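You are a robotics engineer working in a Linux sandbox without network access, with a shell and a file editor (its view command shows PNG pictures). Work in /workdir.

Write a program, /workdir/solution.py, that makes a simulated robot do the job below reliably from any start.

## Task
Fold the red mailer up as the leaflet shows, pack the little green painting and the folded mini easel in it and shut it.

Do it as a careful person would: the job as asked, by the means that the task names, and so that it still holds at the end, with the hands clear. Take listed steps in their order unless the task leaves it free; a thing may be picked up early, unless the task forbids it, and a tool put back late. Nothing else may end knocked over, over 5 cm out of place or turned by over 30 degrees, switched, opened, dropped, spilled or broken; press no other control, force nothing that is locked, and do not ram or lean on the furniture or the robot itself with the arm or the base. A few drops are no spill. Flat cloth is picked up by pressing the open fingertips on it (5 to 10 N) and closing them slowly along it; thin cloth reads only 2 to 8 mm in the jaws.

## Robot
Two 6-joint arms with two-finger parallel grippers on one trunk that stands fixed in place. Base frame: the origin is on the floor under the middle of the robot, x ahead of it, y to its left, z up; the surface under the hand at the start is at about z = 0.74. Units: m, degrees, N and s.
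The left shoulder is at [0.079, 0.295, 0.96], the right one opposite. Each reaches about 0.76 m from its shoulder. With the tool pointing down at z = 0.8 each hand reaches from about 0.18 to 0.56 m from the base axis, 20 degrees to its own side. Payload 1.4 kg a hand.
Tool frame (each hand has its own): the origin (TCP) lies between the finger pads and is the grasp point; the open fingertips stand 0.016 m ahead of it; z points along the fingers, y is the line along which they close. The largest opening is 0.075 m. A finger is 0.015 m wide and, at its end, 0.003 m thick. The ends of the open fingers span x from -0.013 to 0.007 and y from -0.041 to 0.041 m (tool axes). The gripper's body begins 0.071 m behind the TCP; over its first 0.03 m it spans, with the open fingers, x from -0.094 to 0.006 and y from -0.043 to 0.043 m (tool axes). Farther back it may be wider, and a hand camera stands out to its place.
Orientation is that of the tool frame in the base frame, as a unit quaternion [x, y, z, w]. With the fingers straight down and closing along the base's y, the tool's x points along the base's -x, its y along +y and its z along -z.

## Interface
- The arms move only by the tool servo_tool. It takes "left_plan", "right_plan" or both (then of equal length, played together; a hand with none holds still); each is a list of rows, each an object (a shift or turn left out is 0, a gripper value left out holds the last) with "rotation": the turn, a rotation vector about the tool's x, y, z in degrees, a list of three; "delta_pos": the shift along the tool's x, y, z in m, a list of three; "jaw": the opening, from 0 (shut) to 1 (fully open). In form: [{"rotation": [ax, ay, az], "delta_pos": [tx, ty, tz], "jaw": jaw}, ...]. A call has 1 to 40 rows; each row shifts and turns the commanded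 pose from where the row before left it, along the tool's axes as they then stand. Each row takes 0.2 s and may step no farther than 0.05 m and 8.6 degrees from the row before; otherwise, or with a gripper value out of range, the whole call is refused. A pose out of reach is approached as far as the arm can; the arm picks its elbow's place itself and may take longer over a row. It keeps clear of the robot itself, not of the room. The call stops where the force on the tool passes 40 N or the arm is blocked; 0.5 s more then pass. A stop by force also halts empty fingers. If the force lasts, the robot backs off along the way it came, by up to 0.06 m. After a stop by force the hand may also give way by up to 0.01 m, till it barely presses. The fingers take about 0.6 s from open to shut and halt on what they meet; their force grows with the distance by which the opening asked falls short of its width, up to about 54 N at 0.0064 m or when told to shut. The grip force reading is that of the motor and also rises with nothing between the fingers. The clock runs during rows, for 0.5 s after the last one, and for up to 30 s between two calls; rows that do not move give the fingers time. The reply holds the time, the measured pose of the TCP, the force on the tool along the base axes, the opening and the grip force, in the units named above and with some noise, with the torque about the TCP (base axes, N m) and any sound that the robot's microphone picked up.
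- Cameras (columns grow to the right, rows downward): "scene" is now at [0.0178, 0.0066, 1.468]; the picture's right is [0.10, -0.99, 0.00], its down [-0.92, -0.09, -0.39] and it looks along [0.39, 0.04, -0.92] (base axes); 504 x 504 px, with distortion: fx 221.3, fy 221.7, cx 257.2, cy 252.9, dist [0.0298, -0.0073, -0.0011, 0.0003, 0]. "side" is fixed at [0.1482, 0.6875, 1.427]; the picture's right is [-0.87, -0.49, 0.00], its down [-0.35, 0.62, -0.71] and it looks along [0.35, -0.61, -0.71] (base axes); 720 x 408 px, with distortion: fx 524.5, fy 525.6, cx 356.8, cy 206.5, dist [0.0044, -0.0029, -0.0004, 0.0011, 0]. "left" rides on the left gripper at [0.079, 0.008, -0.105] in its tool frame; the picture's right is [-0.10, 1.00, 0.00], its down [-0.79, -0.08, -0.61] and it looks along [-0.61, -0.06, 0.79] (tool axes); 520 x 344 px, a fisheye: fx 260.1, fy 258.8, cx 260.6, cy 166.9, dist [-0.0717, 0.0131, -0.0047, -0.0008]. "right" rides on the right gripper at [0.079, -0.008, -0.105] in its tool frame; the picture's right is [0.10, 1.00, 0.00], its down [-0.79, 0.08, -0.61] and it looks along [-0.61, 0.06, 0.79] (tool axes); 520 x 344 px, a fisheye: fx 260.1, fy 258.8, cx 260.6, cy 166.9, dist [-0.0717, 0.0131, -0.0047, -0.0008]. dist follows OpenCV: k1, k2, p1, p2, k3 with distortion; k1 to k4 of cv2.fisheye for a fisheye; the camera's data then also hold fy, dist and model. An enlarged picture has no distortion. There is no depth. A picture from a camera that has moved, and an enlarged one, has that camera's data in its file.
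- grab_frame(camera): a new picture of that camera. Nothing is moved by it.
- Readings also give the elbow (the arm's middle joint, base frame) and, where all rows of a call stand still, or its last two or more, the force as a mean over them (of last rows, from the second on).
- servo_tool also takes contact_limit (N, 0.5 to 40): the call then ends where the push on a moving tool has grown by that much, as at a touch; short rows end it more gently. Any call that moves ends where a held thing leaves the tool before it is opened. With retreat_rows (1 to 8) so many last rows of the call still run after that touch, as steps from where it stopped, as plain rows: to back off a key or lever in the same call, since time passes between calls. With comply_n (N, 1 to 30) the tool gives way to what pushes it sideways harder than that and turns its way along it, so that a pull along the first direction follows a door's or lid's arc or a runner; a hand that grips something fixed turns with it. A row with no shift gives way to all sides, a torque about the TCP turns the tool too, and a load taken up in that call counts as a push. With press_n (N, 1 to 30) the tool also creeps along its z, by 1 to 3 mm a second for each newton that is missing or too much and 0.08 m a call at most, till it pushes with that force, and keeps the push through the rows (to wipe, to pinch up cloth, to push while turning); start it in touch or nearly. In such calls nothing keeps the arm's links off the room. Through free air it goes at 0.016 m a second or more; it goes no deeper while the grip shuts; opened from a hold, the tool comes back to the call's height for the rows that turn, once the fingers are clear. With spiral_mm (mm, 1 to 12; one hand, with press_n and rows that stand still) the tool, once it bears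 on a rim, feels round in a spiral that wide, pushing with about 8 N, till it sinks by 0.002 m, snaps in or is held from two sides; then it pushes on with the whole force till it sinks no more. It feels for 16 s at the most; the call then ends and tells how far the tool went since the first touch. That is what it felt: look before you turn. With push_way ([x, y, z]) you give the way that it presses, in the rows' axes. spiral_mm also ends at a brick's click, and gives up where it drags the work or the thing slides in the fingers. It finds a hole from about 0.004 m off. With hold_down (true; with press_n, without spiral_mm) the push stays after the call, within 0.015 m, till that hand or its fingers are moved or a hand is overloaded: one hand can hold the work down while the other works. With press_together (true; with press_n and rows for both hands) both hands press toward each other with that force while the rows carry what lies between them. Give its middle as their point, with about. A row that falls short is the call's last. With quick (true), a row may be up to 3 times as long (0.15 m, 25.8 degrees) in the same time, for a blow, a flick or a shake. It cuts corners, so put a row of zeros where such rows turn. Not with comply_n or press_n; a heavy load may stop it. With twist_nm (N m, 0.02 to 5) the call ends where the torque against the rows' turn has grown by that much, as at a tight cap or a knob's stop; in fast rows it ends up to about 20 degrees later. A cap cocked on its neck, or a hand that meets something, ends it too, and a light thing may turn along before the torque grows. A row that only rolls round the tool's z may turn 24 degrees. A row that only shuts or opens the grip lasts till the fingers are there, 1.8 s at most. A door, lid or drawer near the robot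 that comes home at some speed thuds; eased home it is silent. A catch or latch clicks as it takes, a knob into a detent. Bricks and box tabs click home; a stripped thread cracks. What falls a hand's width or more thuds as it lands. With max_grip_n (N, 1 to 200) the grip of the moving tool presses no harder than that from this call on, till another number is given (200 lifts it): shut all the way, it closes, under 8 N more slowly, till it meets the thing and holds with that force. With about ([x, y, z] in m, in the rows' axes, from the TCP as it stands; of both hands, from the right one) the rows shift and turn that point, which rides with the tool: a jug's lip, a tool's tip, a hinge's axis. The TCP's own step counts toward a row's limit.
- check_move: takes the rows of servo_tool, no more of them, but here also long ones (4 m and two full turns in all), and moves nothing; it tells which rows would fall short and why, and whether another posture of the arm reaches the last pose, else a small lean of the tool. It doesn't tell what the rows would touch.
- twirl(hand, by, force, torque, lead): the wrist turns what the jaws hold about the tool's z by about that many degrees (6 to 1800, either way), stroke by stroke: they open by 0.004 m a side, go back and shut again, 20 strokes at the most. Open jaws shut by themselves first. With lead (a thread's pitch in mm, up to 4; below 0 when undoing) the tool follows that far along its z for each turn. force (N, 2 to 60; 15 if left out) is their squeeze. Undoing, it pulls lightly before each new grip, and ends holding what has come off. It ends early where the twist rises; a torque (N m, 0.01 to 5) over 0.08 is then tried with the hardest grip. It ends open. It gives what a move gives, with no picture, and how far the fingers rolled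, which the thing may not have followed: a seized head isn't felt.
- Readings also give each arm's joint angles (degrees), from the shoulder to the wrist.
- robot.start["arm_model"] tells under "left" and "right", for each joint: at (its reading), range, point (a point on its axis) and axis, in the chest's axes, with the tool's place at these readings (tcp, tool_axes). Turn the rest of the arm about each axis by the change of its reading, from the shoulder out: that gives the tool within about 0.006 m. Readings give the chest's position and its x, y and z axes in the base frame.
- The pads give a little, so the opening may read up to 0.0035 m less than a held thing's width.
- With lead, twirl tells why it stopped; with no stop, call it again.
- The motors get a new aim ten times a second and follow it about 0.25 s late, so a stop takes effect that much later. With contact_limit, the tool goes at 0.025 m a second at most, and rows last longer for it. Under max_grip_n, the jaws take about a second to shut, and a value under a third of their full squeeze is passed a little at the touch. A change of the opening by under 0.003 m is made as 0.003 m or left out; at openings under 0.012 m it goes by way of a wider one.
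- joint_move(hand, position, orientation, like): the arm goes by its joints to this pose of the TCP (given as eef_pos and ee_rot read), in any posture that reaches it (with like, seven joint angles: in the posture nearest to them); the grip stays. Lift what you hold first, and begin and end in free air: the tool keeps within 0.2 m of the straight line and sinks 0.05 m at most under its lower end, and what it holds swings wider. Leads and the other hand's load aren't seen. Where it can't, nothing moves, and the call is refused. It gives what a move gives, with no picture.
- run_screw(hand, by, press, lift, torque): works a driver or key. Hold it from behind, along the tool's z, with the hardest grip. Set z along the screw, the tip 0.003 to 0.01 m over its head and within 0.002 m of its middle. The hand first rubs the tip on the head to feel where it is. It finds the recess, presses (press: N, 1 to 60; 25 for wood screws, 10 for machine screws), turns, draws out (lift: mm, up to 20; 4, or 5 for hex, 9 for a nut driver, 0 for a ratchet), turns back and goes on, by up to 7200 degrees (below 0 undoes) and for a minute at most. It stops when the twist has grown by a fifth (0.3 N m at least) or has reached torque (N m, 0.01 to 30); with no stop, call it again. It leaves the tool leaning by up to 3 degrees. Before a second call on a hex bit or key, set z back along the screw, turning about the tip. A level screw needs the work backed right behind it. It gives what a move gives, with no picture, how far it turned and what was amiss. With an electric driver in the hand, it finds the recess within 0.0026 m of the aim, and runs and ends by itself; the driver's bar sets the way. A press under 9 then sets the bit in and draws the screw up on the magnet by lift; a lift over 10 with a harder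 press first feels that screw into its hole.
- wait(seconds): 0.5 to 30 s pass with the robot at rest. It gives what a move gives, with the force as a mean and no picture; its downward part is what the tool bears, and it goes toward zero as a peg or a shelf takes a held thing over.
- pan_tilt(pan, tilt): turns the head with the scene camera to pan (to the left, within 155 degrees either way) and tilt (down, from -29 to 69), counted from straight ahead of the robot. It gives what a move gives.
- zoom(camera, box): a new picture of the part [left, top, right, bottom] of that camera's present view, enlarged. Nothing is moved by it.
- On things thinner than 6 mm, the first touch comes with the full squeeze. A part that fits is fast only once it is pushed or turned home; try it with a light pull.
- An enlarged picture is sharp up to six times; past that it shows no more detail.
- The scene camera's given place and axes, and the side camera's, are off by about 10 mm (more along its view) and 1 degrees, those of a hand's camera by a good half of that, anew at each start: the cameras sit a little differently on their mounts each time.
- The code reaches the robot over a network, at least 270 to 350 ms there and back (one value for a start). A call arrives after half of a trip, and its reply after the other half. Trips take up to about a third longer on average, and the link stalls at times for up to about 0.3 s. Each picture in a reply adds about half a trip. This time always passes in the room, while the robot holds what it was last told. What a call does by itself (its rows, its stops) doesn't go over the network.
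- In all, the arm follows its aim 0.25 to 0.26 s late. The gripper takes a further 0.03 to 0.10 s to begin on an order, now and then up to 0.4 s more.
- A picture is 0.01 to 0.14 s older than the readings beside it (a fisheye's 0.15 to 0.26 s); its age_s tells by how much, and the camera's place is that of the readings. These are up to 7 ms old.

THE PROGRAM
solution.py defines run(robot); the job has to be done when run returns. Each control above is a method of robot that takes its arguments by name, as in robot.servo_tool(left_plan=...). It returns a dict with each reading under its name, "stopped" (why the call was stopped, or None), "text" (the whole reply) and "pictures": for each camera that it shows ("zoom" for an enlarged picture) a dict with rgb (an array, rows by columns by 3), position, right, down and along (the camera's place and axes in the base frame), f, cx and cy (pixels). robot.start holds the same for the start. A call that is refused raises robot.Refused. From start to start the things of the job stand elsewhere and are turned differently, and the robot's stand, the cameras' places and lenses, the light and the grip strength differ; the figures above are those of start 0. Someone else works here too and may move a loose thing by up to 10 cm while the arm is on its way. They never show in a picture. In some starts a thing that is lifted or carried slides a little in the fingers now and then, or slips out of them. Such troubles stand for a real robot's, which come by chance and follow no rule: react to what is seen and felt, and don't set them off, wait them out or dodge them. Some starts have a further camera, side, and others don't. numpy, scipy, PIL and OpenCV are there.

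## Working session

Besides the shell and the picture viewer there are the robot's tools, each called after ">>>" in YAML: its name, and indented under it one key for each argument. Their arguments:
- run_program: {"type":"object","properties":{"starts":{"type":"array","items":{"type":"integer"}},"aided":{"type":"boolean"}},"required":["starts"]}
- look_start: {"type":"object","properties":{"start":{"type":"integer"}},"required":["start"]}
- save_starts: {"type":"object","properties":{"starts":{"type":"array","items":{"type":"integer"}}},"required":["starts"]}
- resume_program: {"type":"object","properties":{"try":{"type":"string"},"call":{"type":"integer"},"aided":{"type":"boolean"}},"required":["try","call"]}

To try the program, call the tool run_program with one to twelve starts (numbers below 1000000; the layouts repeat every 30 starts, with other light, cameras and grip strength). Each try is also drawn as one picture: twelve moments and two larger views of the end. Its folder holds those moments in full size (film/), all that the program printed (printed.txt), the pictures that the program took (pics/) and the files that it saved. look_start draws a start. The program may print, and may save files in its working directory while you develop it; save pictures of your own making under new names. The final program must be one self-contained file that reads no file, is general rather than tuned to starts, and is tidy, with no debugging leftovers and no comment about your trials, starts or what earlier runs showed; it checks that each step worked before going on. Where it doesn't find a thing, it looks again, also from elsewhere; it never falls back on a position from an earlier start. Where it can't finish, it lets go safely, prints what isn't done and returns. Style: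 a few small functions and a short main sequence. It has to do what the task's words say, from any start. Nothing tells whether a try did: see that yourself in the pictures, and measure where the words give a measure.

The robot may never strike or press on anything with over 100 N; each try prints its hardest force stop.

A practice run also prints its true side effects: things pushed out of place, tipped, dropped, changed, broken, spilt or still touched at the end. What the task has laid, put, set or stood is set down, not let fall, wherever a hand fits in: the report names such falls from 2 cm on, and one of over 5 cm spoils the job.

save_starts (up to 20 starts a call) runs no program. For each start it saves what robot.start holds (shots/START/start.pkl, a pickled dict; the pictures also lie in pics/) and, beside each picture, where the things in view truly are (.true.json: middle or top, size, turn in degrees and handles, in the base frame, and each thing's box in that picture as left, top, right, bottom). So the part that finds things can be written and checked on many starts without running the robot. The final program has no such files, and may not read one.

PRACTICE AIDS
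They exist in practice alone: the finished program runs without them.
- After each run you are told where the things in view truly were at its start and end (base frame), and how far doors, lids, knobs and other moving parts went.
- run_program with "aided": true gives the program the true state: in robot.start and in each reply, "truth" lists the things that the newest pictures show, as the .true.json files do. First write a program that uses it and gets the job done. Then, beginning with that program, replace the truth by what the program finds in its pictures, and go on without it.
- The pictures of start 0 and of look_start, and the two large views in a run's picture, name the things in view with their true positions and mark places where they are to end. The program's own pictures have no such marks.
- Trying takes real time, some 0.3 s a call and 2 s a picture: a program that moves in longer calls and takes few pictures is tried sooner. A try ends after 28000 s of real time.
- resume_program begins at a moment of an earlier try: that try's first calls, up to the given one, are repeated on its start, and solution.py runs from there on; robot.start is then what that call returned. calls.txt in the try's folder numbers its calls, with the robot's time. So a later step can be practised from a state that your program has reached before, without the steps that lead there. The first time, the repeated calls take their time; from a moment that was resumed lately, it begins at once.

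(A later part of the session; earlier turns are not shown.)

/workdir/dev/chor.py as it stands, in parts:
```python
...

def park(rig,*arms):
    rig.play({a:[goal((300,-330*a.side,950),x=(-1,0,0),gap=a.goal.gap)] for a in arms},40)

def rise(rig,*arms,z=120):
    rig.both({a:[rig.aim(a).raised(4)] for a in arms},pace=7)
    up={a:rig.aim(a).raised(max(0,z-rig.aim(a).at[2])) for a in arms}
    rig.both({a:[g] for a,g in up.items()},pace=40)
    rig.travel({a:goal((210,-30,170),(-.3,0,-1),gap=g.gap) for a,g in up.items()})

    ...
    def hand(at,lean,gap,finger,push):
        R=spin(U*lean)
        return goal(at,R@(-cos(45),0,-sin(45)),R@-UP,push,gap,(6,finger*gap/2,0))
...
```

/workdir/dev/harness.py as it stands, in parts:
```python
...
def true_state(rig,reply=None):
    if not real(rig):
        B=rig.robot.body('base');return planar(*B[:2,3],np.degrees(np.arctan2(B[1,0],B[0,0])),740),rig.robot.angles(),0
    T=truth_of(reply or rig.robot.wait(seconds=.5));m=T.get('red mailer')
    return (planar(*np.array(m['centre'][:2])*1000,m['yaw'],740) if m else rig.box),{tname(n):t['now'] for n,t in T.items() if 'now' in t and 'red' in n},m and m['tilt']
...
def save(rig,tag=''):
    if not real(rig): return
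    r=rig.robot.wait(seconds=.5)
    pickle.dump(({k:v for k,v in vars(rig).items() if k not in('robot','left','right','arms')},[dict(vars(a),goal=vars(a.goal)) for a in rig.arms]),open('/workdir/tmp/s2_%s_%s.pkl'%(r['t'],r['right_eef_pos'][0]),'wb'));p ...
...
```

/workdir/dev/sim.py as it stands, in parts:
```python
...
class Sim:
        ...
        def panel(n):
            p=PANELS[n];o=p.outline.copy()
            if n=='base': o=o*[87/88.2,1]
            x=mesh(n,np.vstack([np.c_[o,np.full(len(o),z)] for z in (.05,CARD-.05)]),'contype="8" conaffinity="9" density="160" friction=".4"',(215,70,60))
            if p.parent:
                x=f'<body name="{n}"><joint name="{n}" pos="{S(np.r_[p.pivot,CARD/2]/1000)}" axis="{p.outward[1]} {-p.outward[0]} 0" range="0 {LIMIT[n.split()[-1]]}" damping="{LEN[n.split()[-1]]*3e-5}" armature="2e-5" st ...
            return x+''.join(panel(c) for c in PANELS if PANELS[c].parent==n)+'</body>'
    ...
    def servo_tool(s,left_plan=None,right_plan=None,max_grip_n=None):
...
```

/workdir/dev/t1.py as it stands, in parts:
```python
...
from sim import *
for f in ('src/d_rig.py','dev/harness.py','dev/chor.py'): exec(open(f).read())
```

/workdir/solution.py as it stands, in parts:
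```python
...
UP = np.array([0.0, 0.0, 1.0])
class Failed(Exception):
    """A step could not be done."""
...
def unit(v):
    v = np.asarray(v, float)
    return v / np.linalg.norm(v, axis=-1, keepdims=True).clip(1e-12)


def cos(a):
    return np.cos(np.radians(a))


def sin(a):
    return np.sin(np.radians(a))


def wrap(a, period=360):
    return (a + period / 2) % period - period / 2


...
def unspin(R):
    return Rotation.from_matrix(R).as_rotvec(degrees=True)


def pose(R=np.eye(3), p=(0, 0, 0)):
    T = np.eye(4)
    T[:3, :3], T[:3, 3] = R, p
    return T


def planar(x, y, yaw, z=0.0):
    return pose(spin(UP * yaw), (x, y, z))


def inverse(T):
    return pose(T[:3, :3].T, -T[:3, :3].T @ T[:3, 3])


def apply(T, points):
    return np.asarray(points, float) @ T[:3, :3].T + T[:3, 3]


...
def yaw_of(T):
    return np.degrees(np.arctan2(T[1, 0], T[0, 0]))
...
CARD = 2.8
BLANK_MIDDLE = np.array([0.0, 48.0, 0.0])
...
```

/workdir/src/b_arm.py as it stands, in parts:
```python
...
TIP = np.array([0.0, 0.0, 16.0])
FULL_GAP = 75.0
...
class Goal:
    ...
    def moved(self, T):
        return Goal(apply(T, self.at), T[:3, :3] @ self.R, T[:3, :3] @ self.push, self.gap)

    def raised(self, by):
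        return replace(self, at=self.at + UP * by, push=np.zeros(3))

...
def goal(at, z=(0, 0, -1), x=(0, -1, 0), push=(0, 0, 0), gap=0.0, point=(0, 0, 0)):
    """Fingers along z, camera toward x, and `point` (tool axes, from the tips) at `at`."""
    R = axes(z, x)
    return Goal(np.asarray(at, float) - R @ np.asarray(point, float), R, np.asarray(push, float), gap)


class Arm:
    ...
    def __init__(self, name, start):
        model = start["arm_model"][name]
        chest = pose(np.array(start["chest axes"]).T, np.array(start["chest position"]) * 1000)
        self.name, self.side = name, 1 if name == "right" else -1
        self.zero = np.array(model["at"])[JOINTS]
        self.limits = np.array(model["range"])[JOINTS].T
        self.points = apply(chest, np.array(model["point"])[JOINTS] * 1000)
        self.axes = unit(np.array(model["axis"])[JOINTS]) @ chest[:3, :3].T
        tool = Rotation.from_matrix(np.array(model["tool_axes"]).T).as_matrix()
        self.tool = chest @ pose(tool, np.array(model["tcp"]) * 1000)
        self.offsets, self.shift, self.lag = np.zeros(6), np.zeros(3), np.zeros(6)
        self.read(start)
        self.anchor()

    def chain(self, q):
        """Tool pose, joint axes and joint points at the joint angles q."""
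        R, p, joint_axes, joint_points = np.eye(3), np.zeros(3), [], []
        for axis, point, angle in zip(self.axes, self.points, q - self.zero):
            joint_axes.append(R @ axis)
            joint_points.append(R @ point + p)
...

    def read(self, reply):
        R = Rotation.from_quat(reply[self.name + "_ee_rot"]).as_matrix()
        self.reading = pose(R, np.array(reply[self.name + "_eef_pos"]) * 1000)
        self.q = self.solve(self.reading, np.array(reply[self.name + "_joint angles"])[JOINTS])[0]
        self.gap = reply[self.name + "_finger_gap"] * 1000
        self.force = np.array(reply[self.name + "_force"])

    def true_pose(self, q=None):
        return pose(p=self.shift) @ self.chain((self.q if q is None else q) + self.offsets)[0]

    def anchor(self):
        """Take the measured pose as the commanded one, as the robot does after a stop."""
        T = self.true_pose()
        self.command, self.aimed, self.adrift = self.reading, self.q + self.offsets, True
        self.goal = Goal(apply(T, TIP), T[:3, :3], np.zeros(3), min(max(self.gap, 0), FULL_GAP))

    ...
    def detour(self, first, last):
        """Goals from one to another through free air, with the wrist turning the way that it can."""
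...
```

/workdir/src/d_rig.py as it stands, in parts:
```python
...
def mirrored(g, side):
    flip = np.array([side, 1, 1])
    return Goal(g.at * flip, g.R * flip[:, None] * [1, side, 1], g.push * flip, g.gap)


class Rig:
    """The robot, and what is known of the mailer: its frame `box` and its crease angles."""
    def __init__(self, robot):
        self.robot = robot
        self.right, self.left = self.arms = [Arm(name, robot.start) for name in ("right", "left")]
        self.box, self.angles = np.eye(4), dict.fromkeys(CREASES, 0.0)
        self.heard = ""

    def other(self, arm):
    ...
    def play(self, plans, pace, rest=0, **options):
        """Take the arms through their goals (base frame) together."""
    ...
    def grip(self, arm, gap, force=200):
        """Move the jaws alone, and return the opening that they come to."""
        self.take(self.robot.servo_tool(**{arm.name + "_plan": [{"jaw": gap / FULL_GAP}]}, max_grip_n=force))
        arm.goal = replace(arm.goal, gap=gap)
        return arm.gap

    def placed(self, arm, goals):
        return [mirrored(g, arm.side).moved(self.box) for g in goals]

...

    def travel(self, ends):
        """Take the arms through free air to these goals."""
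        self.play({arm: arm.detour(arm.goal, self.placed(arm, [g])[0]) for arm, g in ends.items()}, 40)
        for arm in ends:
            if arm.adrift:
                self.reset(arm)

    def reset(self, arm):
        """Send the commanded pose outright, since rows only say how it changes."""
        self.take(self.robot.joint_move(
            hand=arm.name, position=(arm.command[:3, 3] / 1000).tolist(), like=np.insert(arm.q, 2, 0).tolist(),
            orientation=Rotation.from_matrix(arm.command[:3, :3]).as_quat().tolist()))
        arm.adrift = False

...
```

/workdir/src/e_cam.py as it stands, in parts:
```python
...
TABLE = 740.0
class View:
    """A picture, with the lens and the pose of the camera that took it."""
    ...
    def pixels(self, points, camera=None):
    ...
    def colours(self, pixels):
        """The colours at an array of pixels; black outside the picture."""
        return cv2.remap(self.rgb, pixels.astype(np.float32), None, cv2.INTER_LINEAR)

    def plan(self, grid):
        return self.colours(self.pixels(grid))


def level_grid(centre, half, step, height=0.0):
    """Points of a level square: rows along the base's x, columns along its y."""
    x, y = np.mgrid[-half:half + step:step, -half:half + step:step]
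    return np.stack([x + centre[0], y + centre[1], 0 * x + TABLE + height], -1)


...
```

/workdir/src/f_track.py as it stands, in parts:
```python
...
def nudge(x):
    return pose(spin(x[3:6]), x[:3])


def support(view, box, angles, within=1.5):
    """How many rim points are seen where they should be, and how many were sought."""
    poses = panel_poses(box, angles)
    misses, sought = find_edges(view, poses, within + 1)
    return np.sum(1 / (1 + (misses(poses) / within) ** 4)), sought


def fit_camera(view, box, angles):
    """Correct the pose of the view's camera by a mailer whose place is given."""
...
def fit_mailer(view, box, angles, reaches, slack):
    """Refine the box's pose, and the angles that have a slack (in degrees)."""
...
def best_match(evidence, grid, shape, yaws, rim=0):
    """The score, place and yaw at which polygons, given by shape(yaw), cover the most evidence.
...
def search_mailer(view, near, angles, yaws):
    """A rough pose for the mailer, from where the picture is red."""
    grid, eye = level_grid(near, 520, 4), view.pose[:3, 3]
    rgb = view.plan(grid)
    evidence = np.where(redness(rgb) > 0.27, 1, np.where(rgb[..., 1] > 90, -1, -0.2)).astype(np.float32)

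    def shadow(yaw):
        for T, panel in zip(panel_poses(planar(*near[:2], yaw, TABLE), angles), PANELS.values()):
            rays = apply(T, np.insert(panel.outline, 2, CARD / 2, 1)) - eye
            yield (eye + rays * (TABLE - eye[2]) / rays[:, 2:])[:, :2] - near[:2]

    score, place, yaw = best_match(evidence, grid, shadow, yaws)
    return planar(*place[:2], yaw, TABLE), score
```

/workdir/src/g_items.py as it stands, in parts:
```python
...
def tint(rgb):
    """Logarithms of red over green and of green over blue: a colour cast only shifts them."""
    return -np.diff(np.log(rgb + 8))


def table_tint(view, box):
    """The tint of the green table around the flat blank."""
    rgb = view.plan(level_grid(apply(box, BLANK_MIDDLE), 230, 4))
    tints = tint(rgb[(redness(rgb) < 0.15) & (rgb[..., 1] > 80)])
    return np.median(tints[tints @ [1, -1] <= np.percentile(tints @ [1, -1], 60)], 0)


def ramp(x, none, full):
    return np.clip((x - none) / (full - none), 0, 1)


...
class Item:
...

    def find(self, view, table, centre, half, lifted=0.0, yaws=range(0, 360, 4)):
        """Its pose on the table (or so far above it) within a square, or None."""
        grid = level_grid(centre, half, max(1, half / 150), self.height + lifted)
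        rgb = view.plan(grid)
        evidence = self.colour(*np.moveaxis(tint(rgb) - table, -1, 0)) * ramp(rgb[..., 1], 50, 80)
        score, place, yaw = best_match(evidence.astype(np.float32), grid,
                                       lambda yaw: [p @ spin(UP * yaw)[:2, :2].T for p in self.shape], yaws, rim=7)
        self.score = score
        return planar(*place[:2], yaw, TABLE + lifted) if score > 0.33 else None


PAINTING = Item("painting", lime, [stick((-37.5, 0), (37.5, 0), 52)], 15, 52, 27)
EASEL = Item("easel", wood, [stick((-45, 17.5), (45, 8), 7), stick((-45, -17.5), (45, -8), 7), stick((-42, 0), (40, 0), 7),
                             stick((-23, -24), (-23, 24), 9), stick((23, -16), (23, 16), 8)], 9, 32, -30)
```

```bash
cd /workdir && python3 - <<'E'
import re
def sub(f,a,b):
    s=open(f).read();assert a in s,(f,a);open(f,'w').write(s.replace(a,b))
sub('src/b_arm.py','''        self.read(start)
        self.anchor()
''','''        self.read(start)
        self.anchor()
        self.mount = inverse(self.reading) @ View(start["pictures"][name]).pose

    def bearing(self, point):
        x, y = point[:2] - self.points[0][:2]
        return np.degrees(np.arctan2(y, x))
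''')
sub('src/b_arm.py','''    def read(self, reply):''','''    def reaches(self, *goals):
        postures = map(self.posture, goals)
        return all(reached and np.abs(q - self.limits).min() > 5 for q, reached in postures)

    def read(self, reply):''')
sub('src/d_rig.py','''        self.heard = ""
''','''        self.head, self.correction, self.tints = robot.start["pictures"]["scene"], np.eye(4), {}
        self.heard = ""
''')
sub('src/d_rig.py','''    def travel(self, ends):
        """Take the arms through free air to these goals."""
        self.play({arm: arm.detour(arm.goal, self.placed(arm, [g])[0]) for arm, g in ends.items()}, 40)
''','''    def travel(self, ends):
        self.fly({arm: self.placed(arm, [g])[0] for arm, g in ends.items()})

    def fly(self, ends, rest=0):
        """Take the arms through free air to these goals (base frame)."""
        self.play({arm: arm.detour(arm.goal, g) for arm, g in ends.items()}, 40, rest)
''')
s=open('src/d_rig.py').read().rstrip()+'''

    def picture(self, camera):
        return self.robot.grab_frame(camera=camera)["pictures"][camera]

    def overhead(self, centre, half):
        """An enlarged view from the head of a square of the table."""
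        corners = View(self.head, self.correction).pixels(level_grid(centre, half, half)).reshape(-1, 2)
        corners = corners.clip(0, self.head["rgb"].shape[1::-1])
        reply = self.robot.zoom(camera="scene", box=[*corners.min(0).tolist(), *corners.max(0).tolist()])
        return View(reply["pictures"]["zoom"], self.correction)

    def hand_view(self, arm):
        view = View(self.picture(arm.name))
        view.pose = arm.true_pose() @ arm.mount
        return view
'''
open('src/d_rig.py','w').write(s)
sub('src/e_cam.py','''    def plan(self, grid):
        return self.colours(self.pixels(grid))
''','''    def plan(self, grid):
        return self.colours(self.pixels(grid))

    def shadow(self, points):
        """The outline of the part of the table that a convex body hides from the camera."""
        eye = self.pose[:3, 3]
        rays = points - eye
        return cv2.convexHull(np.float32(eye + rays * (TABLE - eye[2]) / rays[:, 2:])[:, :2].copy())[:, 0]
''')
sub('src/f_track.py','''    grid, eye = level_grid(near, 520, 4), view.pose[:3, 3]
''','''    grid = level_grid(near, 520, 4)
''')
sub('src/f_track.py','''            rays = apply(T, np.insert(panel.outline, 2, CARD / 2, 1)) - eye
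            yield (eye + rays * (TABLE - eye[2]) / rays[:, 2:])[:, :2] - near[:2]
''','''            yield view.shadow(apply(T, np.insert(panel.outline, 2, CARD / 2, 1))) - near[:2]
''')
s=open('src/g_items.py').read();a=s.index('    def find(');b=s.index('PAINTING =')
s=s[:a]+'''    def find(self, view, table, centre, half):
        """Its pose on the table within a square, or None."""
        def shadow(yaw):
            for outline in self.shape:
                body = np.vstack([np.insert(outline, 2, z, 1) for z in (2, self.height)])
                yield view.shadow(apply(planar(*centre[:2], yaw, TABLE), body)) - centre[:2]

        grid = level_grid(centre, half, max(1, half / 150))
        rgb = view.plan(grid)
        evidence = self.colour(*np.moveaxis(tint(rgb) - table, -1, 0)) * ramp(rgb[..., 1], 50, 80)
        score, place, yaw = best_match(evidence.astype(np.float32), grid, shadow, range(0, 360, 4), rim=7)
        self.score = score
        return planar(*place[:2], yaw, TABLE) if score > 0.33 else None


'''+s[b:].replace('15, 52, 27','17, 52, 30').replace('9, 32, -30','10, 32, -34')
open('src/g_items.py','w').write(s)
E
cat > src/h_survey.py <<'E'


# ---------------------------------------------------------------- taking stock

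FINGER_ENDS = np.array([[5.2, -38.5, 15.5], [5.2, 38.5, 15.5]])
VIEWPOINTS = [goal(at, z, x, gap=FULL_GAP) for at, z, x in (
    ((70, 0, 125), (0, 0, -1), (0, -1, 0)), ((0, 80, 120), (-0.5, 0.3, -1), (0, -1, 0)),
    ((20, 0, 125), (0, 0.1, -1), (1, -0.3, 0)), ((0, -30, 125), (-0.3, 0.3, -1), (1, 0.6, 0)),
    ((40, 70, 120), (0, 0.2, -1), (0.5, -1, 0)), ((60, 40, 120), (-0.5, 0, -1), (-1, -1, 0)))]
WORK_PLACE = planar(400, 10, -91, TABLE)


def park(rig, *arms):
    rig.fly({arm: goal((270, -380 * arm.side, 960), x=(-1, 0, 0), gap=FULL_GAP) for arm in arms})


def find_blank(rig):
    """Find the flat blank, and learn from it how the head's camera is off."""
    park(rig, *rig.arms)
    for pan, tilt in ((-5, 62), (25, 55), (-30, 55)):
        rig.robot.pan_tilt(pan=pan, tilt=tilt)
        rig.head = rig.picture("scene")
        box, score = search_mailer(View(rig.head), WORK_PLACE[:3, 3], rig.angles, range(0, 360, 4))
        if score > 0.5:
            view = rig.overhead(apply(box, BLANK_MIDDLE), 260)
            rig.box, given = fit_mailer(view, box, rig.angles, (16, 8), {})[0], view.pose
            fit_camera(view, rig.box, rig.angles)
            rig.correction, rig.tints["scene"] = view.pose @ inverse(given), table_tint(view, rig.box)
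            return
    raise Failed("the mailer is nowhere to be seen")


def find_finger_ends(views, mount):
    """Pixels of the open fingers' ends: the tips of what is dark in all of a hand's views."""
    light = np.median([view.rgb.max(2) for view in views], 0)
    for end in FINGER_ENDS:
        at, behind = views[0].pixels([end, end - (4, 0, 20)], mount)
        grid = np.moveaxis(np.mgrid[-40:40:0.25, -40:40:0.25], 0, -1) + at
        patch = cv2.remap(light, grid.astype(np.float32), None, cv2.INTER_LINEAR)
        _, labels, stats, _ = cv2.connectedComponentsWithStats(np.uint8(patch < np.percentile(patch, [2, 60]).mean()))
        dark = grid[labels == 1 + stats[1:, cv2.CC_STAT_AREA].argmax()]
        ahead = dark @ unit(at - behind)
        yield dark[ahead > ahead.max() - 1.5].mean(0)


def calibrate(rig, arm):
    """Learn the errors of an arm's readings and of its camera's mount from views of the blank."""
    shoulder, usual, middle = arm.points[0], apply(WORK_PLACE, BLANK_MIDDLE), apply(rig.box, BLANK_MIDDLE)
    frame = pose(p=shoulder) @ planar(0, 0, arm.bearing(middle) - arm.bearing(usual)) @ pose(p=-shoulder) @ WORK_PLACE
    views, shots = [], []
    for g in VIEWPOINTS:
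        rig.fly({arm: mirrored(g, arm.side).moved(frame)}, rest=2)
        views.append(rig.hand_view(arm))
        fit_camera(views[-1], rig.box, rig.angles)
        found, sought = support(views[-1], rig.box, rig.angles, 1)
        log('view', round(found), sought, end=' ')
        if found > max(80, 0.45 * sought):
            shots.append((arm.q, views[-1]))
    park(rig, arm)
    if len(shots) < 3:
        raise Failed(f"the {arm.name} hand's camera does not make out the mailer")
    ends, mount = np.array(list(find_finger_ends(views, arm.mount))), arm.mount

    def residuals(x):
        arm.mount, arm.offsets, arm.shift = mount @ nudge(x[:6]), x[6:12], x[12:]
        misses = [inverse(arm.true_pose(q)) @ view.pose @ inverse(arm.mount) for q, view in shots]
        return np.concatenate([np.r_[miss[:3, 3], 4 * unspin(miss[:3, :3])] for miss in misses] + [
            (views[0].pixels(FINGER_ENDS, arm.mount) - ends).ravel(), x / [7, 7, 12, 1, 1, 1, 1, 1, 1, 3, 3, 3, 15, 15, 4]])

    fit = least_squares(residuals, np.zeros(15))
    residuals(fit.x)
    log('\ncal', fit.x, 'rms', fit.fun[:-19].std().round(2), fit.fun[-19:-15])
    rig.tints[arm.name] = np.median([table_tint(view, rig.box) for _, view in shots], 0)
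    arm.anchor()
    rig.reset(arm)
E
cat > src/i_goods.py <<'E'


# ---------------------------------------------------------------- moving the goods

def reaching(at, pitch, heading, **more):
    """Fingers pitched down along a heading, with the camera under them and their lowest corner at `at`."""
    z = cos(pitch) * cos(heading), cos(pitch) * sin(heading), -sin(pitch)
    return goal(at, z, -UP, point=(6, 0, 0), **more)


def locate(rig, item):
    """Where an item lies, seen from the head or else from the right hand."""
    arm = rig.right
    for heading in (None, 30, 0, -30):
        if heading is None:
            centre, half, camera = (480, -130), 370, "scene"
            view = rig.overhead(centre, half)
        else:
            centre, half, camera = arm.points[0][:2] + 480 * np.array([cos(heading), sin(heading)]), 240, arm.name
            rig.fly({arm: reaching((*centre, TABLE + 260), 70, heading, gap=FULL_GAP)}, rest=2)
            view = rig.hand_view(arm)
        place = item.find(view, rig.tints[camera], centre, half)
        if place is not None:
            return place
    raise Failed(f"the {item.name} is nowhere to be seen")


def plan_grasp(arm, place):
    """The grip on an item lying there that is as square and as central as the arm's reach allows."""
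    radial = arm.bearing(place[:3, 3])
    along = radial + wrap(yaw_of(place) - radial, 180)
    ways = [(abs(askew) + short + (53 - pitch) / 2, askew, short, pitch)
            for askew in range(-50, 51, 10) for short in (0, 12, 24) for pitch in (53, 48)]
    for _, askew, short, pitch in sorted(ways):
        g = reaching(place[:3, 3] - short * np.array([cos(along), sin(along), 0]), pitch, along + askew, gap=FULL_GAP)
        if arm.reaches(g, g.raised(70)):
            return g
    raise Failed("the thing lies out of reach")


def pick(rig, item):
    """Take an item up in the right hand, just clear of the table."""
    arm = rig.right
    place = locate(rig, item)
    log(item.name, 'scene', place[:2, 3], round(yaw_of(place)), round(item.score, 2))
    for _ in range(3):
        rig.fly({arm: plan_grasp(arm, place).raised(70)}, rest=2)
        expected, place = place, item.find(rig.hand_view(arm), rig.tints[arm.name], place[:3, 3], 130)
        if place is None:
            raise Failed(f"the {item.name} is no longer where it was")
        log(item.name, 'hand', place[:2, 3], round(yaw_of(place)), round(item.score, 2))
        if np.linalg.norm((place - expected)[:3, 3]) < 15:
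            break
    g = plan_grasp(arm, place)
    rig.play({arm: [g.raised(35), g.raised(3), replace(g, push=-3 * UP)]}, 10)
    rig.grip(arm, 0, 30)
    log('gap', arm.gap, arm.force, apply(arm.true_pose(), TIP) - g.at)
    rig.play({arm: [arm.goal.raised(22)]}, 8)
    check_held(arm, item)


def check_held(arm, item):
    if arm.gap < item.width / 2:
        raise Failed(f"the {item.name} is not in the hand")


def set_down(rig, item, g):
    """Lower the held item till it rests, and draw the fingers up off it."""
    arm = rig.right
    rig.play({arm: [g.raised(8), replace(g, push=-3 * UP)]}, 10)
    check_held(arm, item)
    log('down', arm.gap, arm.force, apply(arm.true_pose(), TIP) - g.at)
    rig.grip(arm, min(FULL_GAP, arm.gap + 12))
    rig.play({arm: [arm.goal.raised(80)]}, 15)


def put_aside(rig, item, spot):
    pick(rig, item)
    arm = rig.right
    g = reaching((*spot, TABLE), 53, arm.bearing(spot))
    rig.fly({arm: g.raised(22)})
    set_down(rig, item, g)
    park(rig, arm)
E
cat >> dev/harness.py <<'E'
def log(*a,**k): print(*[round(float(x),2) if isinstance(x,(float,np.floating)) else x for x in a],**k)
E
python3 - <<'E'
s=open('/workdir/dev/chor.py').read();a=s.index('def park');b=s.index('def rise');open('/workdir/dev/chor.py','w').write(s[:a]+s[b:])
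E
cat > dev/g1.py <<'E'
def slip(rig,tag,a,W):
    B=W@true_state(rig)[0];T=inverse(B)@a.true_pose()
    print(tag,'box',B[:2,3],round(yaw_of(B),1),'tip on blank',apply(T,TIP),'lag',apply(a.true_pose(),TIP)-a.goal.at,'f',a.force)
def run(robot):
    rig=Rig(robot);L,R=rig.left,rig.right;rig.cams=robot.start['pictures']
    find_blank(rig);rig.cams['scene']=rig.head;W=rig.box@inverse(true_state(rig)[0]);print(rig.box[:2,3],yaw_of(rig.box))
    for a in rig.arms: calibrate(rig,a)
    rig.W=W;save(rig,'cal')
    put_aside(rig,PAINTING,(400,-420));put_aside(rig,EASEL,(400,-330));save(rig,'aside')
    at=apply(rig.box,(0,40,2.8))
    for N,pace,d in ((8,30,(0,-110,0)),(15,30,(0,-110,0)),(8,10,(0,110,0))):
        g=reaching(at,75,L.bearing(at));p=replace(g,push=-N*UP)
        rig.fly({L:g.raised(60)});rig.play({L:[g.raised(5),p]},8);slip(rig,'pressed',L,W)
        k=p.moved(pose(p=d));rig.play({L:[k]},pace);slip(rig,'moved',L,W)
        rig.play({L:[k.raised(30)]},15);slip(rig,'off',L,W);at=apply(W@true_state(rig)[0],(0,40,2.8))
E
./mk2 dev/g1.py; python3 -c "exec(open('solution.py').read())"
```

```text
(no output)
```

>>> run_program:
  starts: [21]
  aided: true

```text
start 21: the program crashed; ended at 121 s after 53 calls; force stops 0; side effects: none; picture: runs/058_start21/film.png
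truly, at the start (base frame, m): red mailer middle [0.445, 0.24, 0.741], turned -67.0 degrees; little green painting middle [0.68, -0.009, 0.748], turned -74.0 degrees; red mailer inside top [0.449, 0.242, 0.743], turned -67.0 degrees; folded mini easel middle [0.381, -0.058, 0.749], turned 41.0 degrees; red mailer left front ear middle [0.324, 0.307, 0.741], turned to -0.0 degrees (shut 90.0, open 0.0); red mailer left outer wall middle [0.398, 0.348, 0.741], turned to -0.0 degrees (shut 90.0, open 0.0); red mailer left wall top middle [0.385, 0.378, 0.741], turned to 0.0 degrees (shut 90.0, open 0.0); red mailer front wall middle [0.366, 0.206, 0.741], turned to 0.0 degrees (shut 90.0, open 0.0); red mailer left inner wall middle [0.372, 0.408, 0.741], turned to 0.0 degrees (shut 90.0, open 0.0); red mailer left back ear middle [0.479, 0.374, 0.741], turned to 0.0 degrees (shut 90.0, open 0.0); catch beaker middle [0.385, 0.515, 0.775], turned -90.0 degrees; red mailer back wall middle [0.524, 0.274, 0.741], turned to -0.0 degrees (shut 90.0, open 0.0); red mailer right front ear middle [0.411, 0.106, 0.741], turned to -0.0 degrees (shut 90.0, open 0.0); red mailer right outer wall middle [0.492, 0.132, 0.741], turned to -0.0 degrees (shut 90.0, open 0.0); thumb nut middle [0.481, 0.515, 0.757], turned -90.0 degrees; red mailer left lid wing middle [0.563, 0.399, 0.741], turned to 0.0 degrees (shut 90.0, open 0.0)
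truly, at the end (base frame, m): red mailer middle [0.445, 0.24, 0.741], turned -67.0 degrees; little green painting middle [0.434, -0.428, 0.748], turned -108.0 degrees; red mailer inside top [0.449, 0.242, 0.743], turned -67.0 degrees; folded mini easel middle [0.474, -0.164, 0.749], turned 24.0 degrees; red mailer right front ear middle [0.411, 0.106, 0.741], turned to -0.0 degrees (shut 90.0, open 0.0); red mailer right inner wall middle [0.518, 0.072, 0.741], turned to 0.0 degrees (shut 90.0, open 0.0); red mailer right wall top middle [0.505, 0.102, 0.741], turned to 0.0 degrees (shut 90.0, open 0.0); red mailer right outer wall middle [0.492, 0.132, 0.741], turned to -0.0 degrees (shut 90.0, open 0.0); red mailer left front ear middle [0.324, 0.307, 0.741], turned to -0.0 degrees (shut 90.0, open 0.0); red mailer left inner wall middle [0.372, 0.408, 0.741], turned to 0.0 degrees (shut 90.0, open 0.0); red mailer left wall top middle [0.385, 0.378, 0.741], turned to 0.0 degrees (shut 90.0, open 0.0); red mailer left outer wall middle [0.398, 0.348, 0.741], turned to -0.0 degrees (shut 90.0, open 0.0); catch beaker middle [0.385, 0.515, 0.775], turned -90.0 degrees; red mailer front wall middle [0.366, 0.206, 0.741], turned to 0.0 degrees (shut 90.0, open 0.0); red mailer right back ear middle [0.566, 0.173, 0.741], turned to 0.0 degrees (shut 90.0, open 0.0); red mailer left back ear middle [0.479, 0.374, 0.741], turned to 0.0 degrees (shut 90.0, open 0.0)
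truly, parts that move: red mailer left front ear turns from 90 (shut) to 0 (open) degrees: -0 at the start, -0 to -0 on the way, -0 at the end; red mailer left outer wall turns from 90 (shut) to 0 (open) degrees: -0 at the start, -0 to -0 on the way, -0 at the end; red mailer left wall top turns from 90 (shut) to 0 (open) degrees: 0 at the start, 0 to 0 on the way, 0 at the end; red mailer front wall turns from 90 (shut) to 0 (open) degrees: 0 at the start, 0 to 0 on the way, 0 at the end; red mailer left inner wall turns from 90 (shut) to 0 (open) degrees: 0 at the start, 0 to 0 on the way, 0 at the end; red mailer left back ear turns from 90 (shut) to 0 (open) degrees: 0 at the start, 0 to 0 on the way, 0 at the end; red mailer back wall turns from 90 (shut) to 0 (open) degrees: -0 at the start, -0 to -0 on the way, -0 at the end; red mailer right front ear turns from 90 (shut) to 0 (open) degrees: -0 at the start, -0 to -0 on the way, -0 at the end
[444.8 235.6] -66.64816938748415
view 279 418 view 315 420 view 270 404 view 213 235 view 288 406 view 273 355 
cal [-2.3 -3.3 -7.3 -0.4  1.3  0.1  0.3  0.   0.6 -1.5  1.2  0.6 -4.5 -3.4  0.9] rms 0.75 [ 0.1 -0.4 -1.5  0.1]
view 250 285 view 145 164 view 221 261 view 191 213 view 203 225 view 203 263 
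cal [ 5.1  1.3 -1.2  0.5 -0.2  0.2  0.5 -0.1  0.1  1.7  0.1  4.1  6.3  2.  -1. ] rms 0.77 [ 0.9 -0.  -0.7  0.9]
SAVED cal 79.4
painting scene [679.8 -11.6] 12 0.61
painting hand [670.8 -12.6] 16 0.71
gap 51.5 [1.  0.2 7.6] [-0.5  0.1 -2. ]
down 51.7 [-2.  -0.1  7.3] [-4.4 -0.6 -2.5]
easel scene [381.3 -60.9] 132 0.63
easel hand [390.3 -70.9] 132 0.74
gap 3.5 [0.1 0.1 0.7] [2.6 0.9 0.8]
Traceback (most recent call last):
  File "solution.py", line 1068, in run
    put_aside(rig,PAINTING,(400,-420));put_aside(rig,EASEL,(400,-330));save(rig,'aside')
                                       ~~~~~~~~~^^^^^^^^^^^^^^^^^^^^^^
  File "solution.py", line 822, in put_aside
    pick(rig, item)
    ~~~~^^^^^^^^^^^
  File "solution.py", line 803, in pick
    check_held(arm, item)
    ~~~~~~~~~~^^^^^^^^^^^
  File "solution.py", line 808, in check_held
    raise Failed(f"the {item.name} is not in the hand")
<run_path>.Failed: the easel is not in the hand
```

```bash
cd /workdir && ls runs/058_start21/pics/*.png | tail -6; ./last 5 3 520; tail -16 runs/058_start21/calls.txt | cut -c1-150
```

```text
runs/058_start21/pics/042_left.png
runs/058_start21/pics/044_left.png
runs/058_start21/pics/050_zoom.png
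runs/058_start21/pics/053_right.png
runs/058_start21/pics/065_zoom.png
runs/058_start21/pics/068_right.png
7 8.9 s wait
36 79.4 s wait
38 85.4 s servo_tool
39 85.7 s grab_frame
40 89.1 s servo_tool
41 91.3 s servo_tool
42 93.0 s servo_tool
43 97.0 s servo_tool
44 98.6 s servo_tool
45 101.1 s servo_tool
46 103.3 s servo_tool
47 105.8 s servo_tool
48 106.1 s zoom
49 111.4 s servo_tool
50 111.7 s grab_frame
51 115.5 s servo_tool
52 118.9 s servo_tool
53 120.6 s servo_tool
```

View /workdir/tmp/a.png

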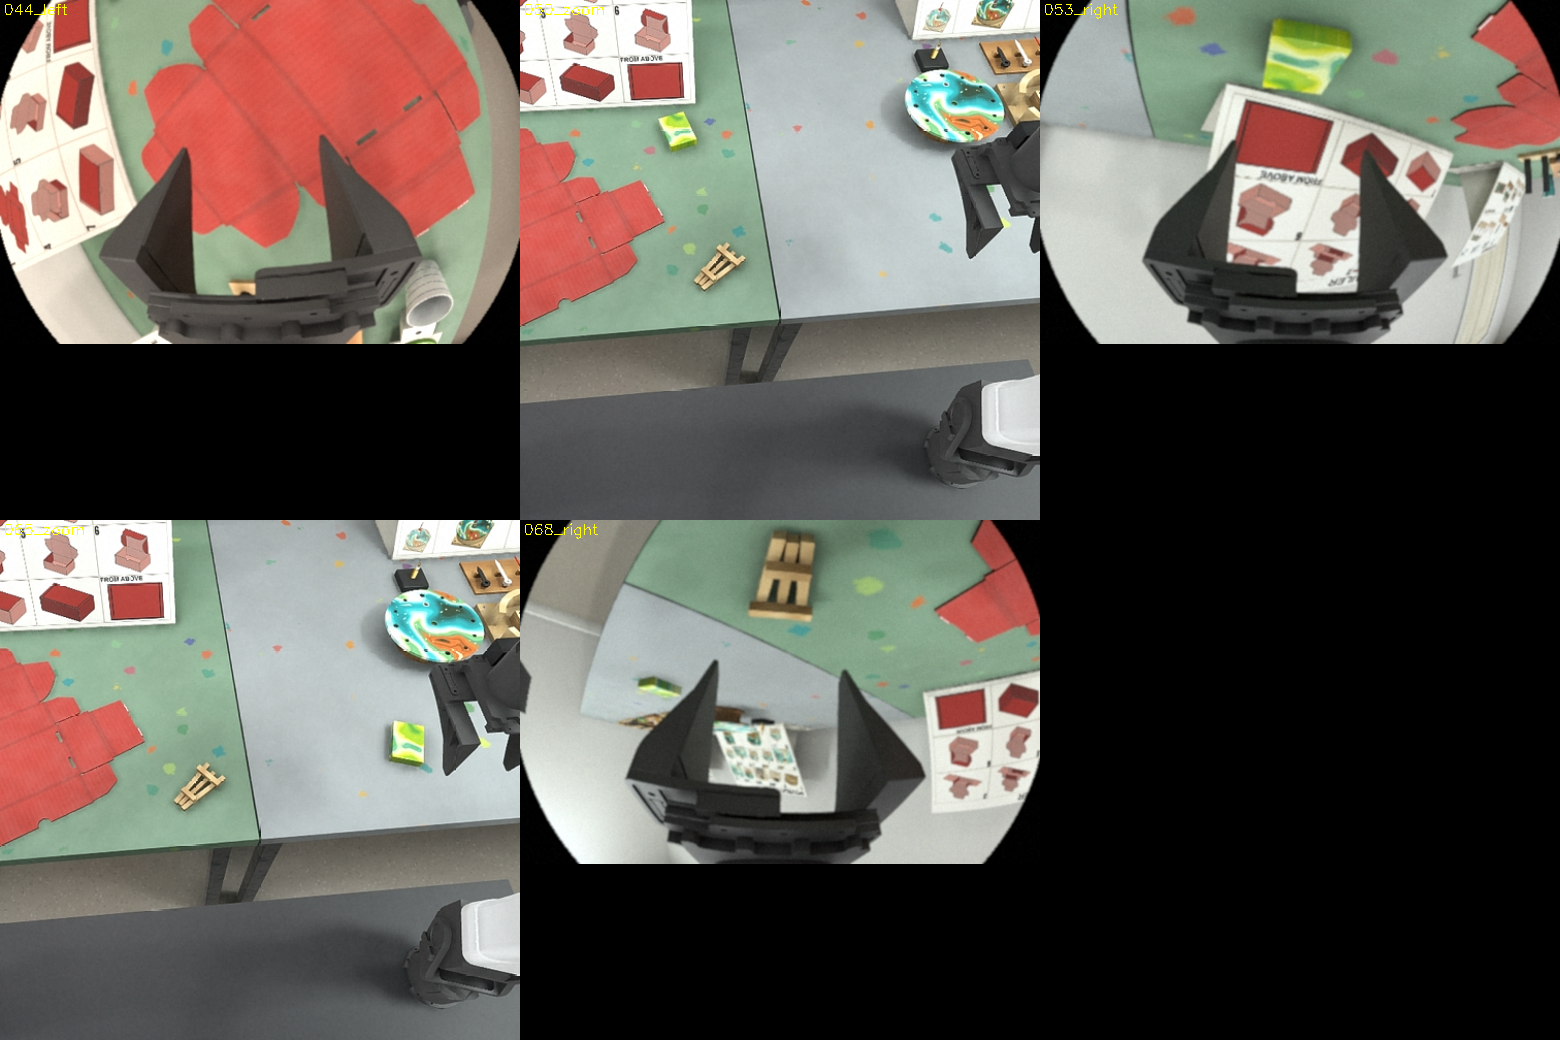

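View /workdir/runs/058_start21/film.png

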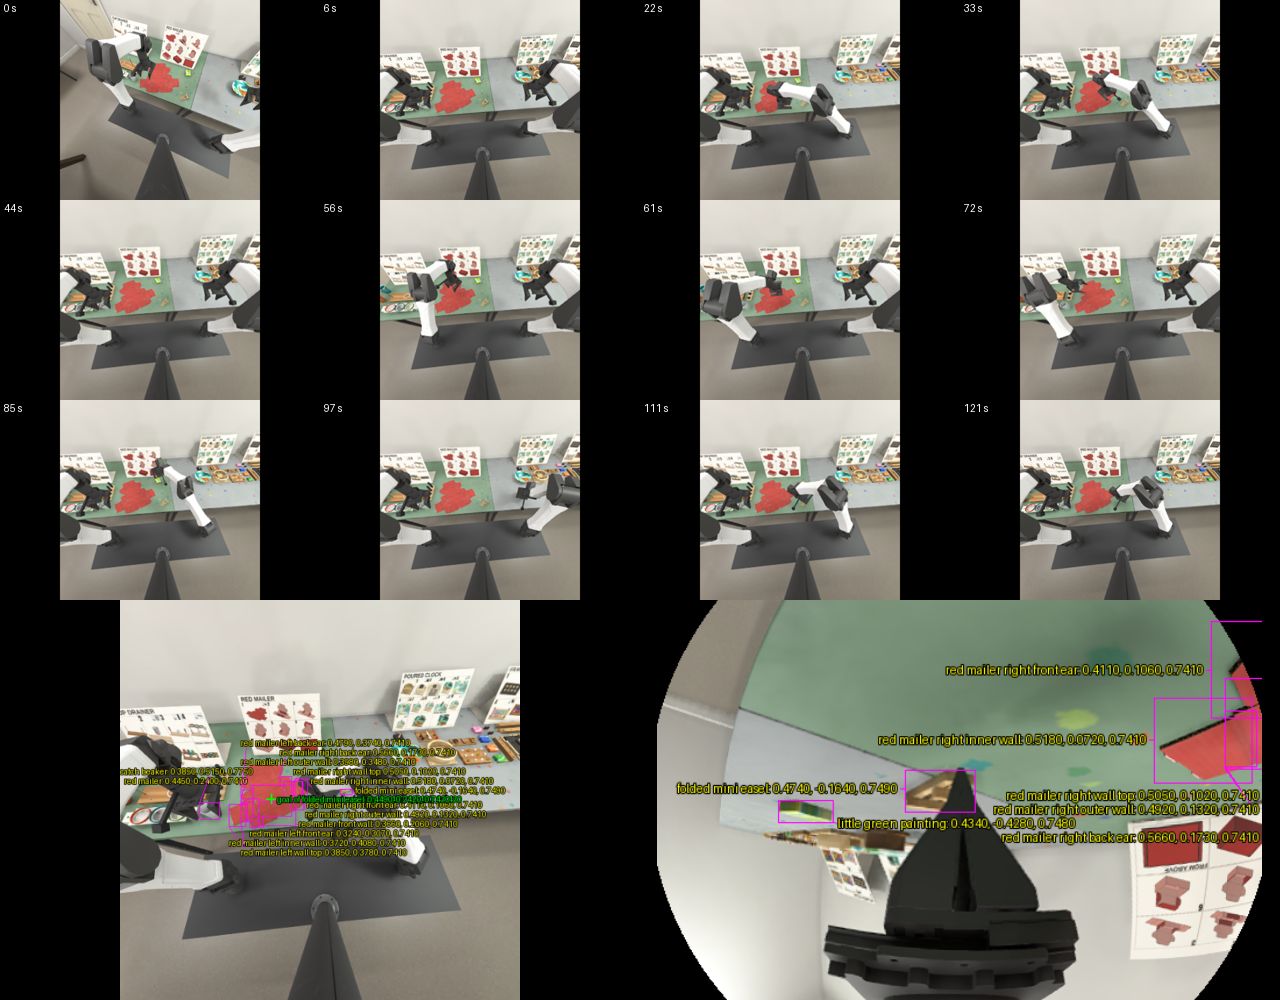

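```bash
cd /workdir && cat > solution.py <<'E'
def run(robot):
    def show(r):
        t=r.get('truth') or []
        print(r['t'],r['right_finger_gap'],r['right_grip_force'],[(x['centre'],x['yaw'],x.get('tilt')) for x in t if x['name'].startswith('folded')])
    show(robot.grab_frame(camera='right'))
    for j in (.7,.6,.5,.4,.3):
        robot.servo_tool(right_plan=[{'jaw':j}],max_grip_n=30);show(robot.grab_frame(camera='right'))
E
```

```text
(no output)
```

>>> resume_program:
  try: "058_start21"
  call: 51
  aided: true

```text
start 21: the program crashed; ended at 116 s after 1 calls; force stops 0; side effects: none; picture: runs/059_start21/film.png
truly, at the start (base frame, m): red mailer middle [0.445, 0.24, 0.741], turned -67.0 degrees; little green painting middle [0.68, -0.009, 0.748], turned -74.0 degrees; red mailer inside top [0.449, 0.242, 0.743], turned -67.0 degrees; folded mini easel middle [0.381, -0.058, 0.749], turned 41.0 degrees; red mailer left front ear middle [0.324, 0.307, 0.741], turned to -0.0 degrees (shut 90.0, open 0.0); red mailer left outer wall middle [0.398, 0.348, 0.741], turned to -0.0 degrees (shut 90.0, open 0.0); red mailer left wall top middle [0.385, 0.378, 0.741], turned to 0.0 degrees (shut 90.0, open 0.0); red mailer front wall middle [0.366, 0.206, 0.741], turned to 0.0 degrees (shut 90.0, open 0.0); red mailer left inner wall middle [0.372, 0.408, 0.741], turned to 0.0 degrees (shut 90.0, open 0.0); red mailer left back ear middle [0.479, 0.374, 0.741], turned to 0.0 degrees (shut 90.0, open 0.0); catch beaker middle [0.385, 0.515, 0.775], turned -90.0 degrees; red mailer back wall middle [0.524, 0.274, 0.741], turned to -0.0 degrees (shut 90.0, open 0.0); red mailer right front ear middle [0.411, 0.106, 0.741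], turned to -0.0 degrees (shut 90.0, open 0.0); red mailer right outer wall middle [0.492, 0.132, 0.741], turned to -0.0 degrees (shut 90.0, open 0.0); thumb nut middle [0.481, 0.515, 0.757], turned -90.0 degrees; red mailer left lid wing middle [0.563, 0.399, 0.741], turned to 0.0 degrees (shut 90.0, open 0.0)
truly, at the end (base frame, m): red mailer middle [0.445, 0.24, 0.741], turned -67.0 degrees; little green painting middle [0.434, -0.428, 0.748], turned -108.0 degrees; red mailer inside top [0.449, 0.242, 0.743], turned -67.0 degrees; folded mini easel middle [0.381, -0.058, 0.749], turned 41.0 degrees; red mailer right front ear middle [0.411, 0.106, 0.741], turned to -0.0 degrees (shut 90.0, open 0.0); red mailer right inner wall middle [0.518, 0.072, 0.741], turned to 0.0 degrees (shut 90.0, open 0.0); red mailer right wall top middle [0.505, 0.102, 0.741], turned to 0.0 degrees (shut 90.0, open 0.0); red mailer right outer wall middle [0.492, 0.132, 0.741], turned to -0.0 degrees (shut 90.0, open 0.0); red mailer left front ear middle [0.324, 0.307, 0.741], turned to -0.0 degrees (shut 90.0, open 0.0); red mailer left inner wall middle [0.372, 0.408, 0.741], turned to 0.0 degrees (shut 90.0, open 0.0); red mailer left wall top middle [0.385, 0.378, 0.741], turned to 0.0 degrees (shut 90.0, open 0.0); red mailer left outer wall middle [0.398, 0.348, 0.741], turned to -0.0 degrees (shut 90.0, open 0.0); catch beaker middle [0.385, 0.515, 0.775], turned -90.0 degrees; red mailer front wall middle [0.366, 0.206, 0.741], turned to 0.0 degrees (shut 90.0, open 0.0); red mailer right back ear middle [0.566, 0.173, 0.741], turned to 0.0 degrees (shut 90.0, open 0.0); red mailer left back ear middle [0.479, 0.374, 0.741], turned to 0.0 degrees (shut 90.0, open 0.0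)
truly, parts that move: red mailer left front ear turns from 90 (shut) to 0 (open) degrees: -0 at the start, -0 to -0 on the way, -0 at the end; red mailer left outer wall turns from 90 (shut) to 0 (open) degrees: -0 at the start, -0 to -0 on the way, -0 at the end; red mailer left wall top turns from 90 (shut) to 0 (open) degrees: 0 at the start, 0 to 0 on the way, 0 at the end; red mailer front wall turns from 90 (shut) to 0 (open) degrees: 0 at the start, 0 to 0 on the way, 0 at the end; red mailer left inner wall turns from 90 (shut) to 0 (open) degrees: 0 at the start, 0 to 0 on the way, 0 at the end; red mailer left back ear turns from 90 (shut) to 0 (open) degrees: 0 at the start, 0 to 0 on the way, 0 at the end; red mailer back wall turns from 90 (shut) to 0 (open) degrees: -0 at the start, -0 to -0 on the way, -0 at the end; red mailer right front ear turns from 90 (shut) to 0 (open) degrees: -0 at the start, -0 to -0 on the way, -0 at the end
Traceback (most recent call last):
  File "solution.py", line 5, in run
    show(robot.grab_frame(camera='right'))
    ~~~~^^^^^^^^^^^^^^^^^^^^^^^^^^^^^^^^^^
  File "solution.py", line 4, in show
    print(r['t'],r['right_finger_gap'],r['right_grip_force'],[(x['centre'],x['yaw'],x.get('tilt')) for x in t if x['name'].startswith('folded')])
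          ~^^^^^
KeyError: 't'
```

```bash
cd /workdir && ./last 6 3 420
```

```text
7 8.9 s wait
36 79.4 s wait
```

View /workdir/tmp/a.png

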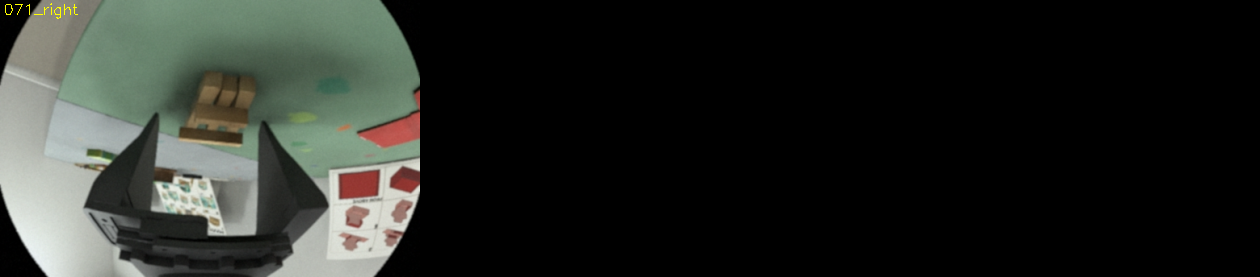

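```bash
cd /workdir && cat > solution.py <<'E'
def run(robot):
    def show(r):
        t=r.get('truth') or []
        print([(x['centre'],x['yaw'],x.get('tilt')) for x in t if x['name'].startswith('folded')])
    robot.zoom(camera='right',box=[180,70,340,200])
    for j in (.7,.6,.5,.4,.3):
        r=robot.servo_tool(right_plan=[{'jaw':j}],max_grip_n=30);print(r['right_finger_gap'],r['right_grip_force'],r['right_eef_pos'],r['right_force']);show(robot.zoom(camera='right',box=[180,70,340,200]))
E
```

```text
(no output)
```

>>> resume_program:
  try: "058_start21"
  call: 51
  aided: true

```text
start 21: the program ran to its end; ended at 125 s after 11 calls; force stops 0; side effects: sold easel is still touched; picture: runs/060_start21/film.png
truly, at the start (base frame, m): red mailer middle [0.445, 0.24, 0.741], turned -67.0 degrees; little green painting middle [0.68, -0.009, 0.748], turned -74.0 degrees; red mailer inside top [0.449, 0.242, 0.743], turned -67.0 degrees; folded mini easel middle [0.381, -0.058, 0.749], turned 41.0 degrees; red mailer left front ear middle [0.324, 0.307, 0.741], turned to -0.0 degrees (shut 90.0, open 0.0); red mailer left outer wall middle [0.398, 0.348, 0.741], turned to -0.0 degrees (shut 90.0, open 0.0); red mailer left wall top middle [0.385, 0.378, 0.741], turned to 0.0 degrees (shut 90.0, open 0.0); red mailer front wall middle [0.366, 0.206, 0.741], turned to 0.0 degrees (shut 90.0, open 0.0); red mailer left inner wall middle [0.372, 0.408, 0.741], turned to 0.0 degrees (shut 90.0, open 0.0); red mailer left back ear middle [0.479, 0.374, 0.741], turned to 0.0 degrees (shut 90.0, open 0.0); catch beaker middle [0.385, 0.515, 0.775], turned -90.0 degrees; red mailer back wall middle [0.524, 0.274, 0.741], turned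 to -0.0 degrees (shut 90.0, open 0.0); red mailer right front ear middle [0.411, 0.106, 0.741], turned to -0.0 degrees (shut 90.0, open 0.0); red mailer right outer wall middle [0.492, 0.132, 0.741], turned to -0.0 degrees (shut 90.0, open 0.0); thumb nut middle [0.481, 0.515, 0.757], turned -90.0 degrees; red mailer left lid wing middle [0.563, 0.399, 0.741], turned to 0.0 degrees (shut 90.0, open 0.0)
truly, at the end (base frame, m): red mailer middle [0.445, 0.24, 0.741], turned -67.0 degrees; little green painting middle [0.434, -0.428, 0.748], turned -108.0 degrees; red mailer inside top [0.449, 0.242, 0.743], turned -67.0 degrees; folded mini easel middle [0.383, -0.056, 0.749], turned 43.0 degrees; red mailer right front ear middle [0.411, 0.106, 0.741], turned to -0.0 degrees (shut 90.0, open 0.0); red mailer right inner wall middle [0.518, 0.072, 0.741], turned to 0.0 degrees (shut 90.0, open 0.0); red mailer right wall top middle [0.505, 0.102, 0.741], turned to 0.0 degrees (shut 90.0, open 0.0); red mailer right outer wall middle [0.492, 0.132, 0.741], turned to -0.0 degrees (shut 90.0, open 0.0); red mailer left front ear middle [0.324, 0.307, 0.741], turned to -0.0 degrees (shut 90.0, open 0.0); red mailer left inner wall middle [0.372, 0.408, 0.741], turned to 0.0 degrees (shut 90.0, open 0.0); red mailer left wall top middle [0.385, 0.378, 0.741], turned to 0.0 degrees (shut 90.0, open 0.0); red mailer left outer wall middle [0.398, 0.348, 0.741], turned to -0.0 degrees (shut 90.0, open 0.0); red mailer front wall middle [0.366, 0.206, 0.741], turned to 0.0 degrees (shut 90.0, open 0.0); catch beaker middle [0.385, 0.515, 0.775], turned -90.0 degrees; red mailer right back ear middle [0.566, 0.173, 0.741], turned to 0.0 degrees (shut 90.0, open 0.0); red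 mailer left back ear middle [0.479, 0.374, 0.741], turned to 0.0 degrees (shut 90.0, open 0.0)
truly, parts that move: red mailer left front ear turns from 90 (shut) to 0 (open) degrees: -0 at the start, -0 to -0 on the way, -0 at the end; red mailer left outer wall turns from 90 (shut) to 0 (open) degrees: -0 at the start, -0 to -0 on the way, -0 at the end; red mailer left wall top turns from 90 (shut) to 0 (open) degrees: 0 at the start, 0 to 0 on the way, 0 at the end; red mailer front wall turns from 90 (shut) to 0 (open) degrees: 0 at the start, 0 to 0 on the way, 0 at the end; red mailer left inner wall turns from 90 (shut) to 0 (open) degrees: 0 at the start, 0 to 0 on the way, 0 at the end; red mailer left back ear turns from 90 (shut) to 0 (open) degrees: 0 at the start, 0 to 0 on the way, 0 at the end; red mailer back wall turns from 90 (shut) to 0 (open) degrees: -0 at the start, -0 to -0 on the way, -0 at the end; red mailer right front ear turns from 90 (shut) to 0 (open) degrees: -0 at the start, -0 to -0 on the way, -0 at the end
0.0519 0.0 [0.3893, -0.0635, 0.7565] [-1.2, 4.6, 10.7]
[([0.383, -0.057, 0.749], 43.0, 0)]
0.0473 24.6 [0.3892, -0.0637, 0.7565] [-0.7, 3.2, 9.3]
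[([0.383, -0.056, 0.749], 43.0, 0)]
0.0473 26.9 [0.3892, -0.0638, 0.7565] [-0.8, 3.3, 10.3]
[([0.383, -0.056, 0.749], 43.0, 0)]
0.0473 27.2 [0.3892, -0.0638, 0.7565] [-0.2, 3.0, 9.5]
[([0.383, -0.056, 0.749], 43.0, 0)]
0.0473 27.4 [0.3892, -0.0638, 0.7565] [-0.6, 2.7, 9.0]
[([0.383, -0.056, 0.749], 43.0, 0)]
```

```bash
cd /workdir && ./last 6 3 420
```

```text
7 8.9 s wait
36 79.4 s wait
```

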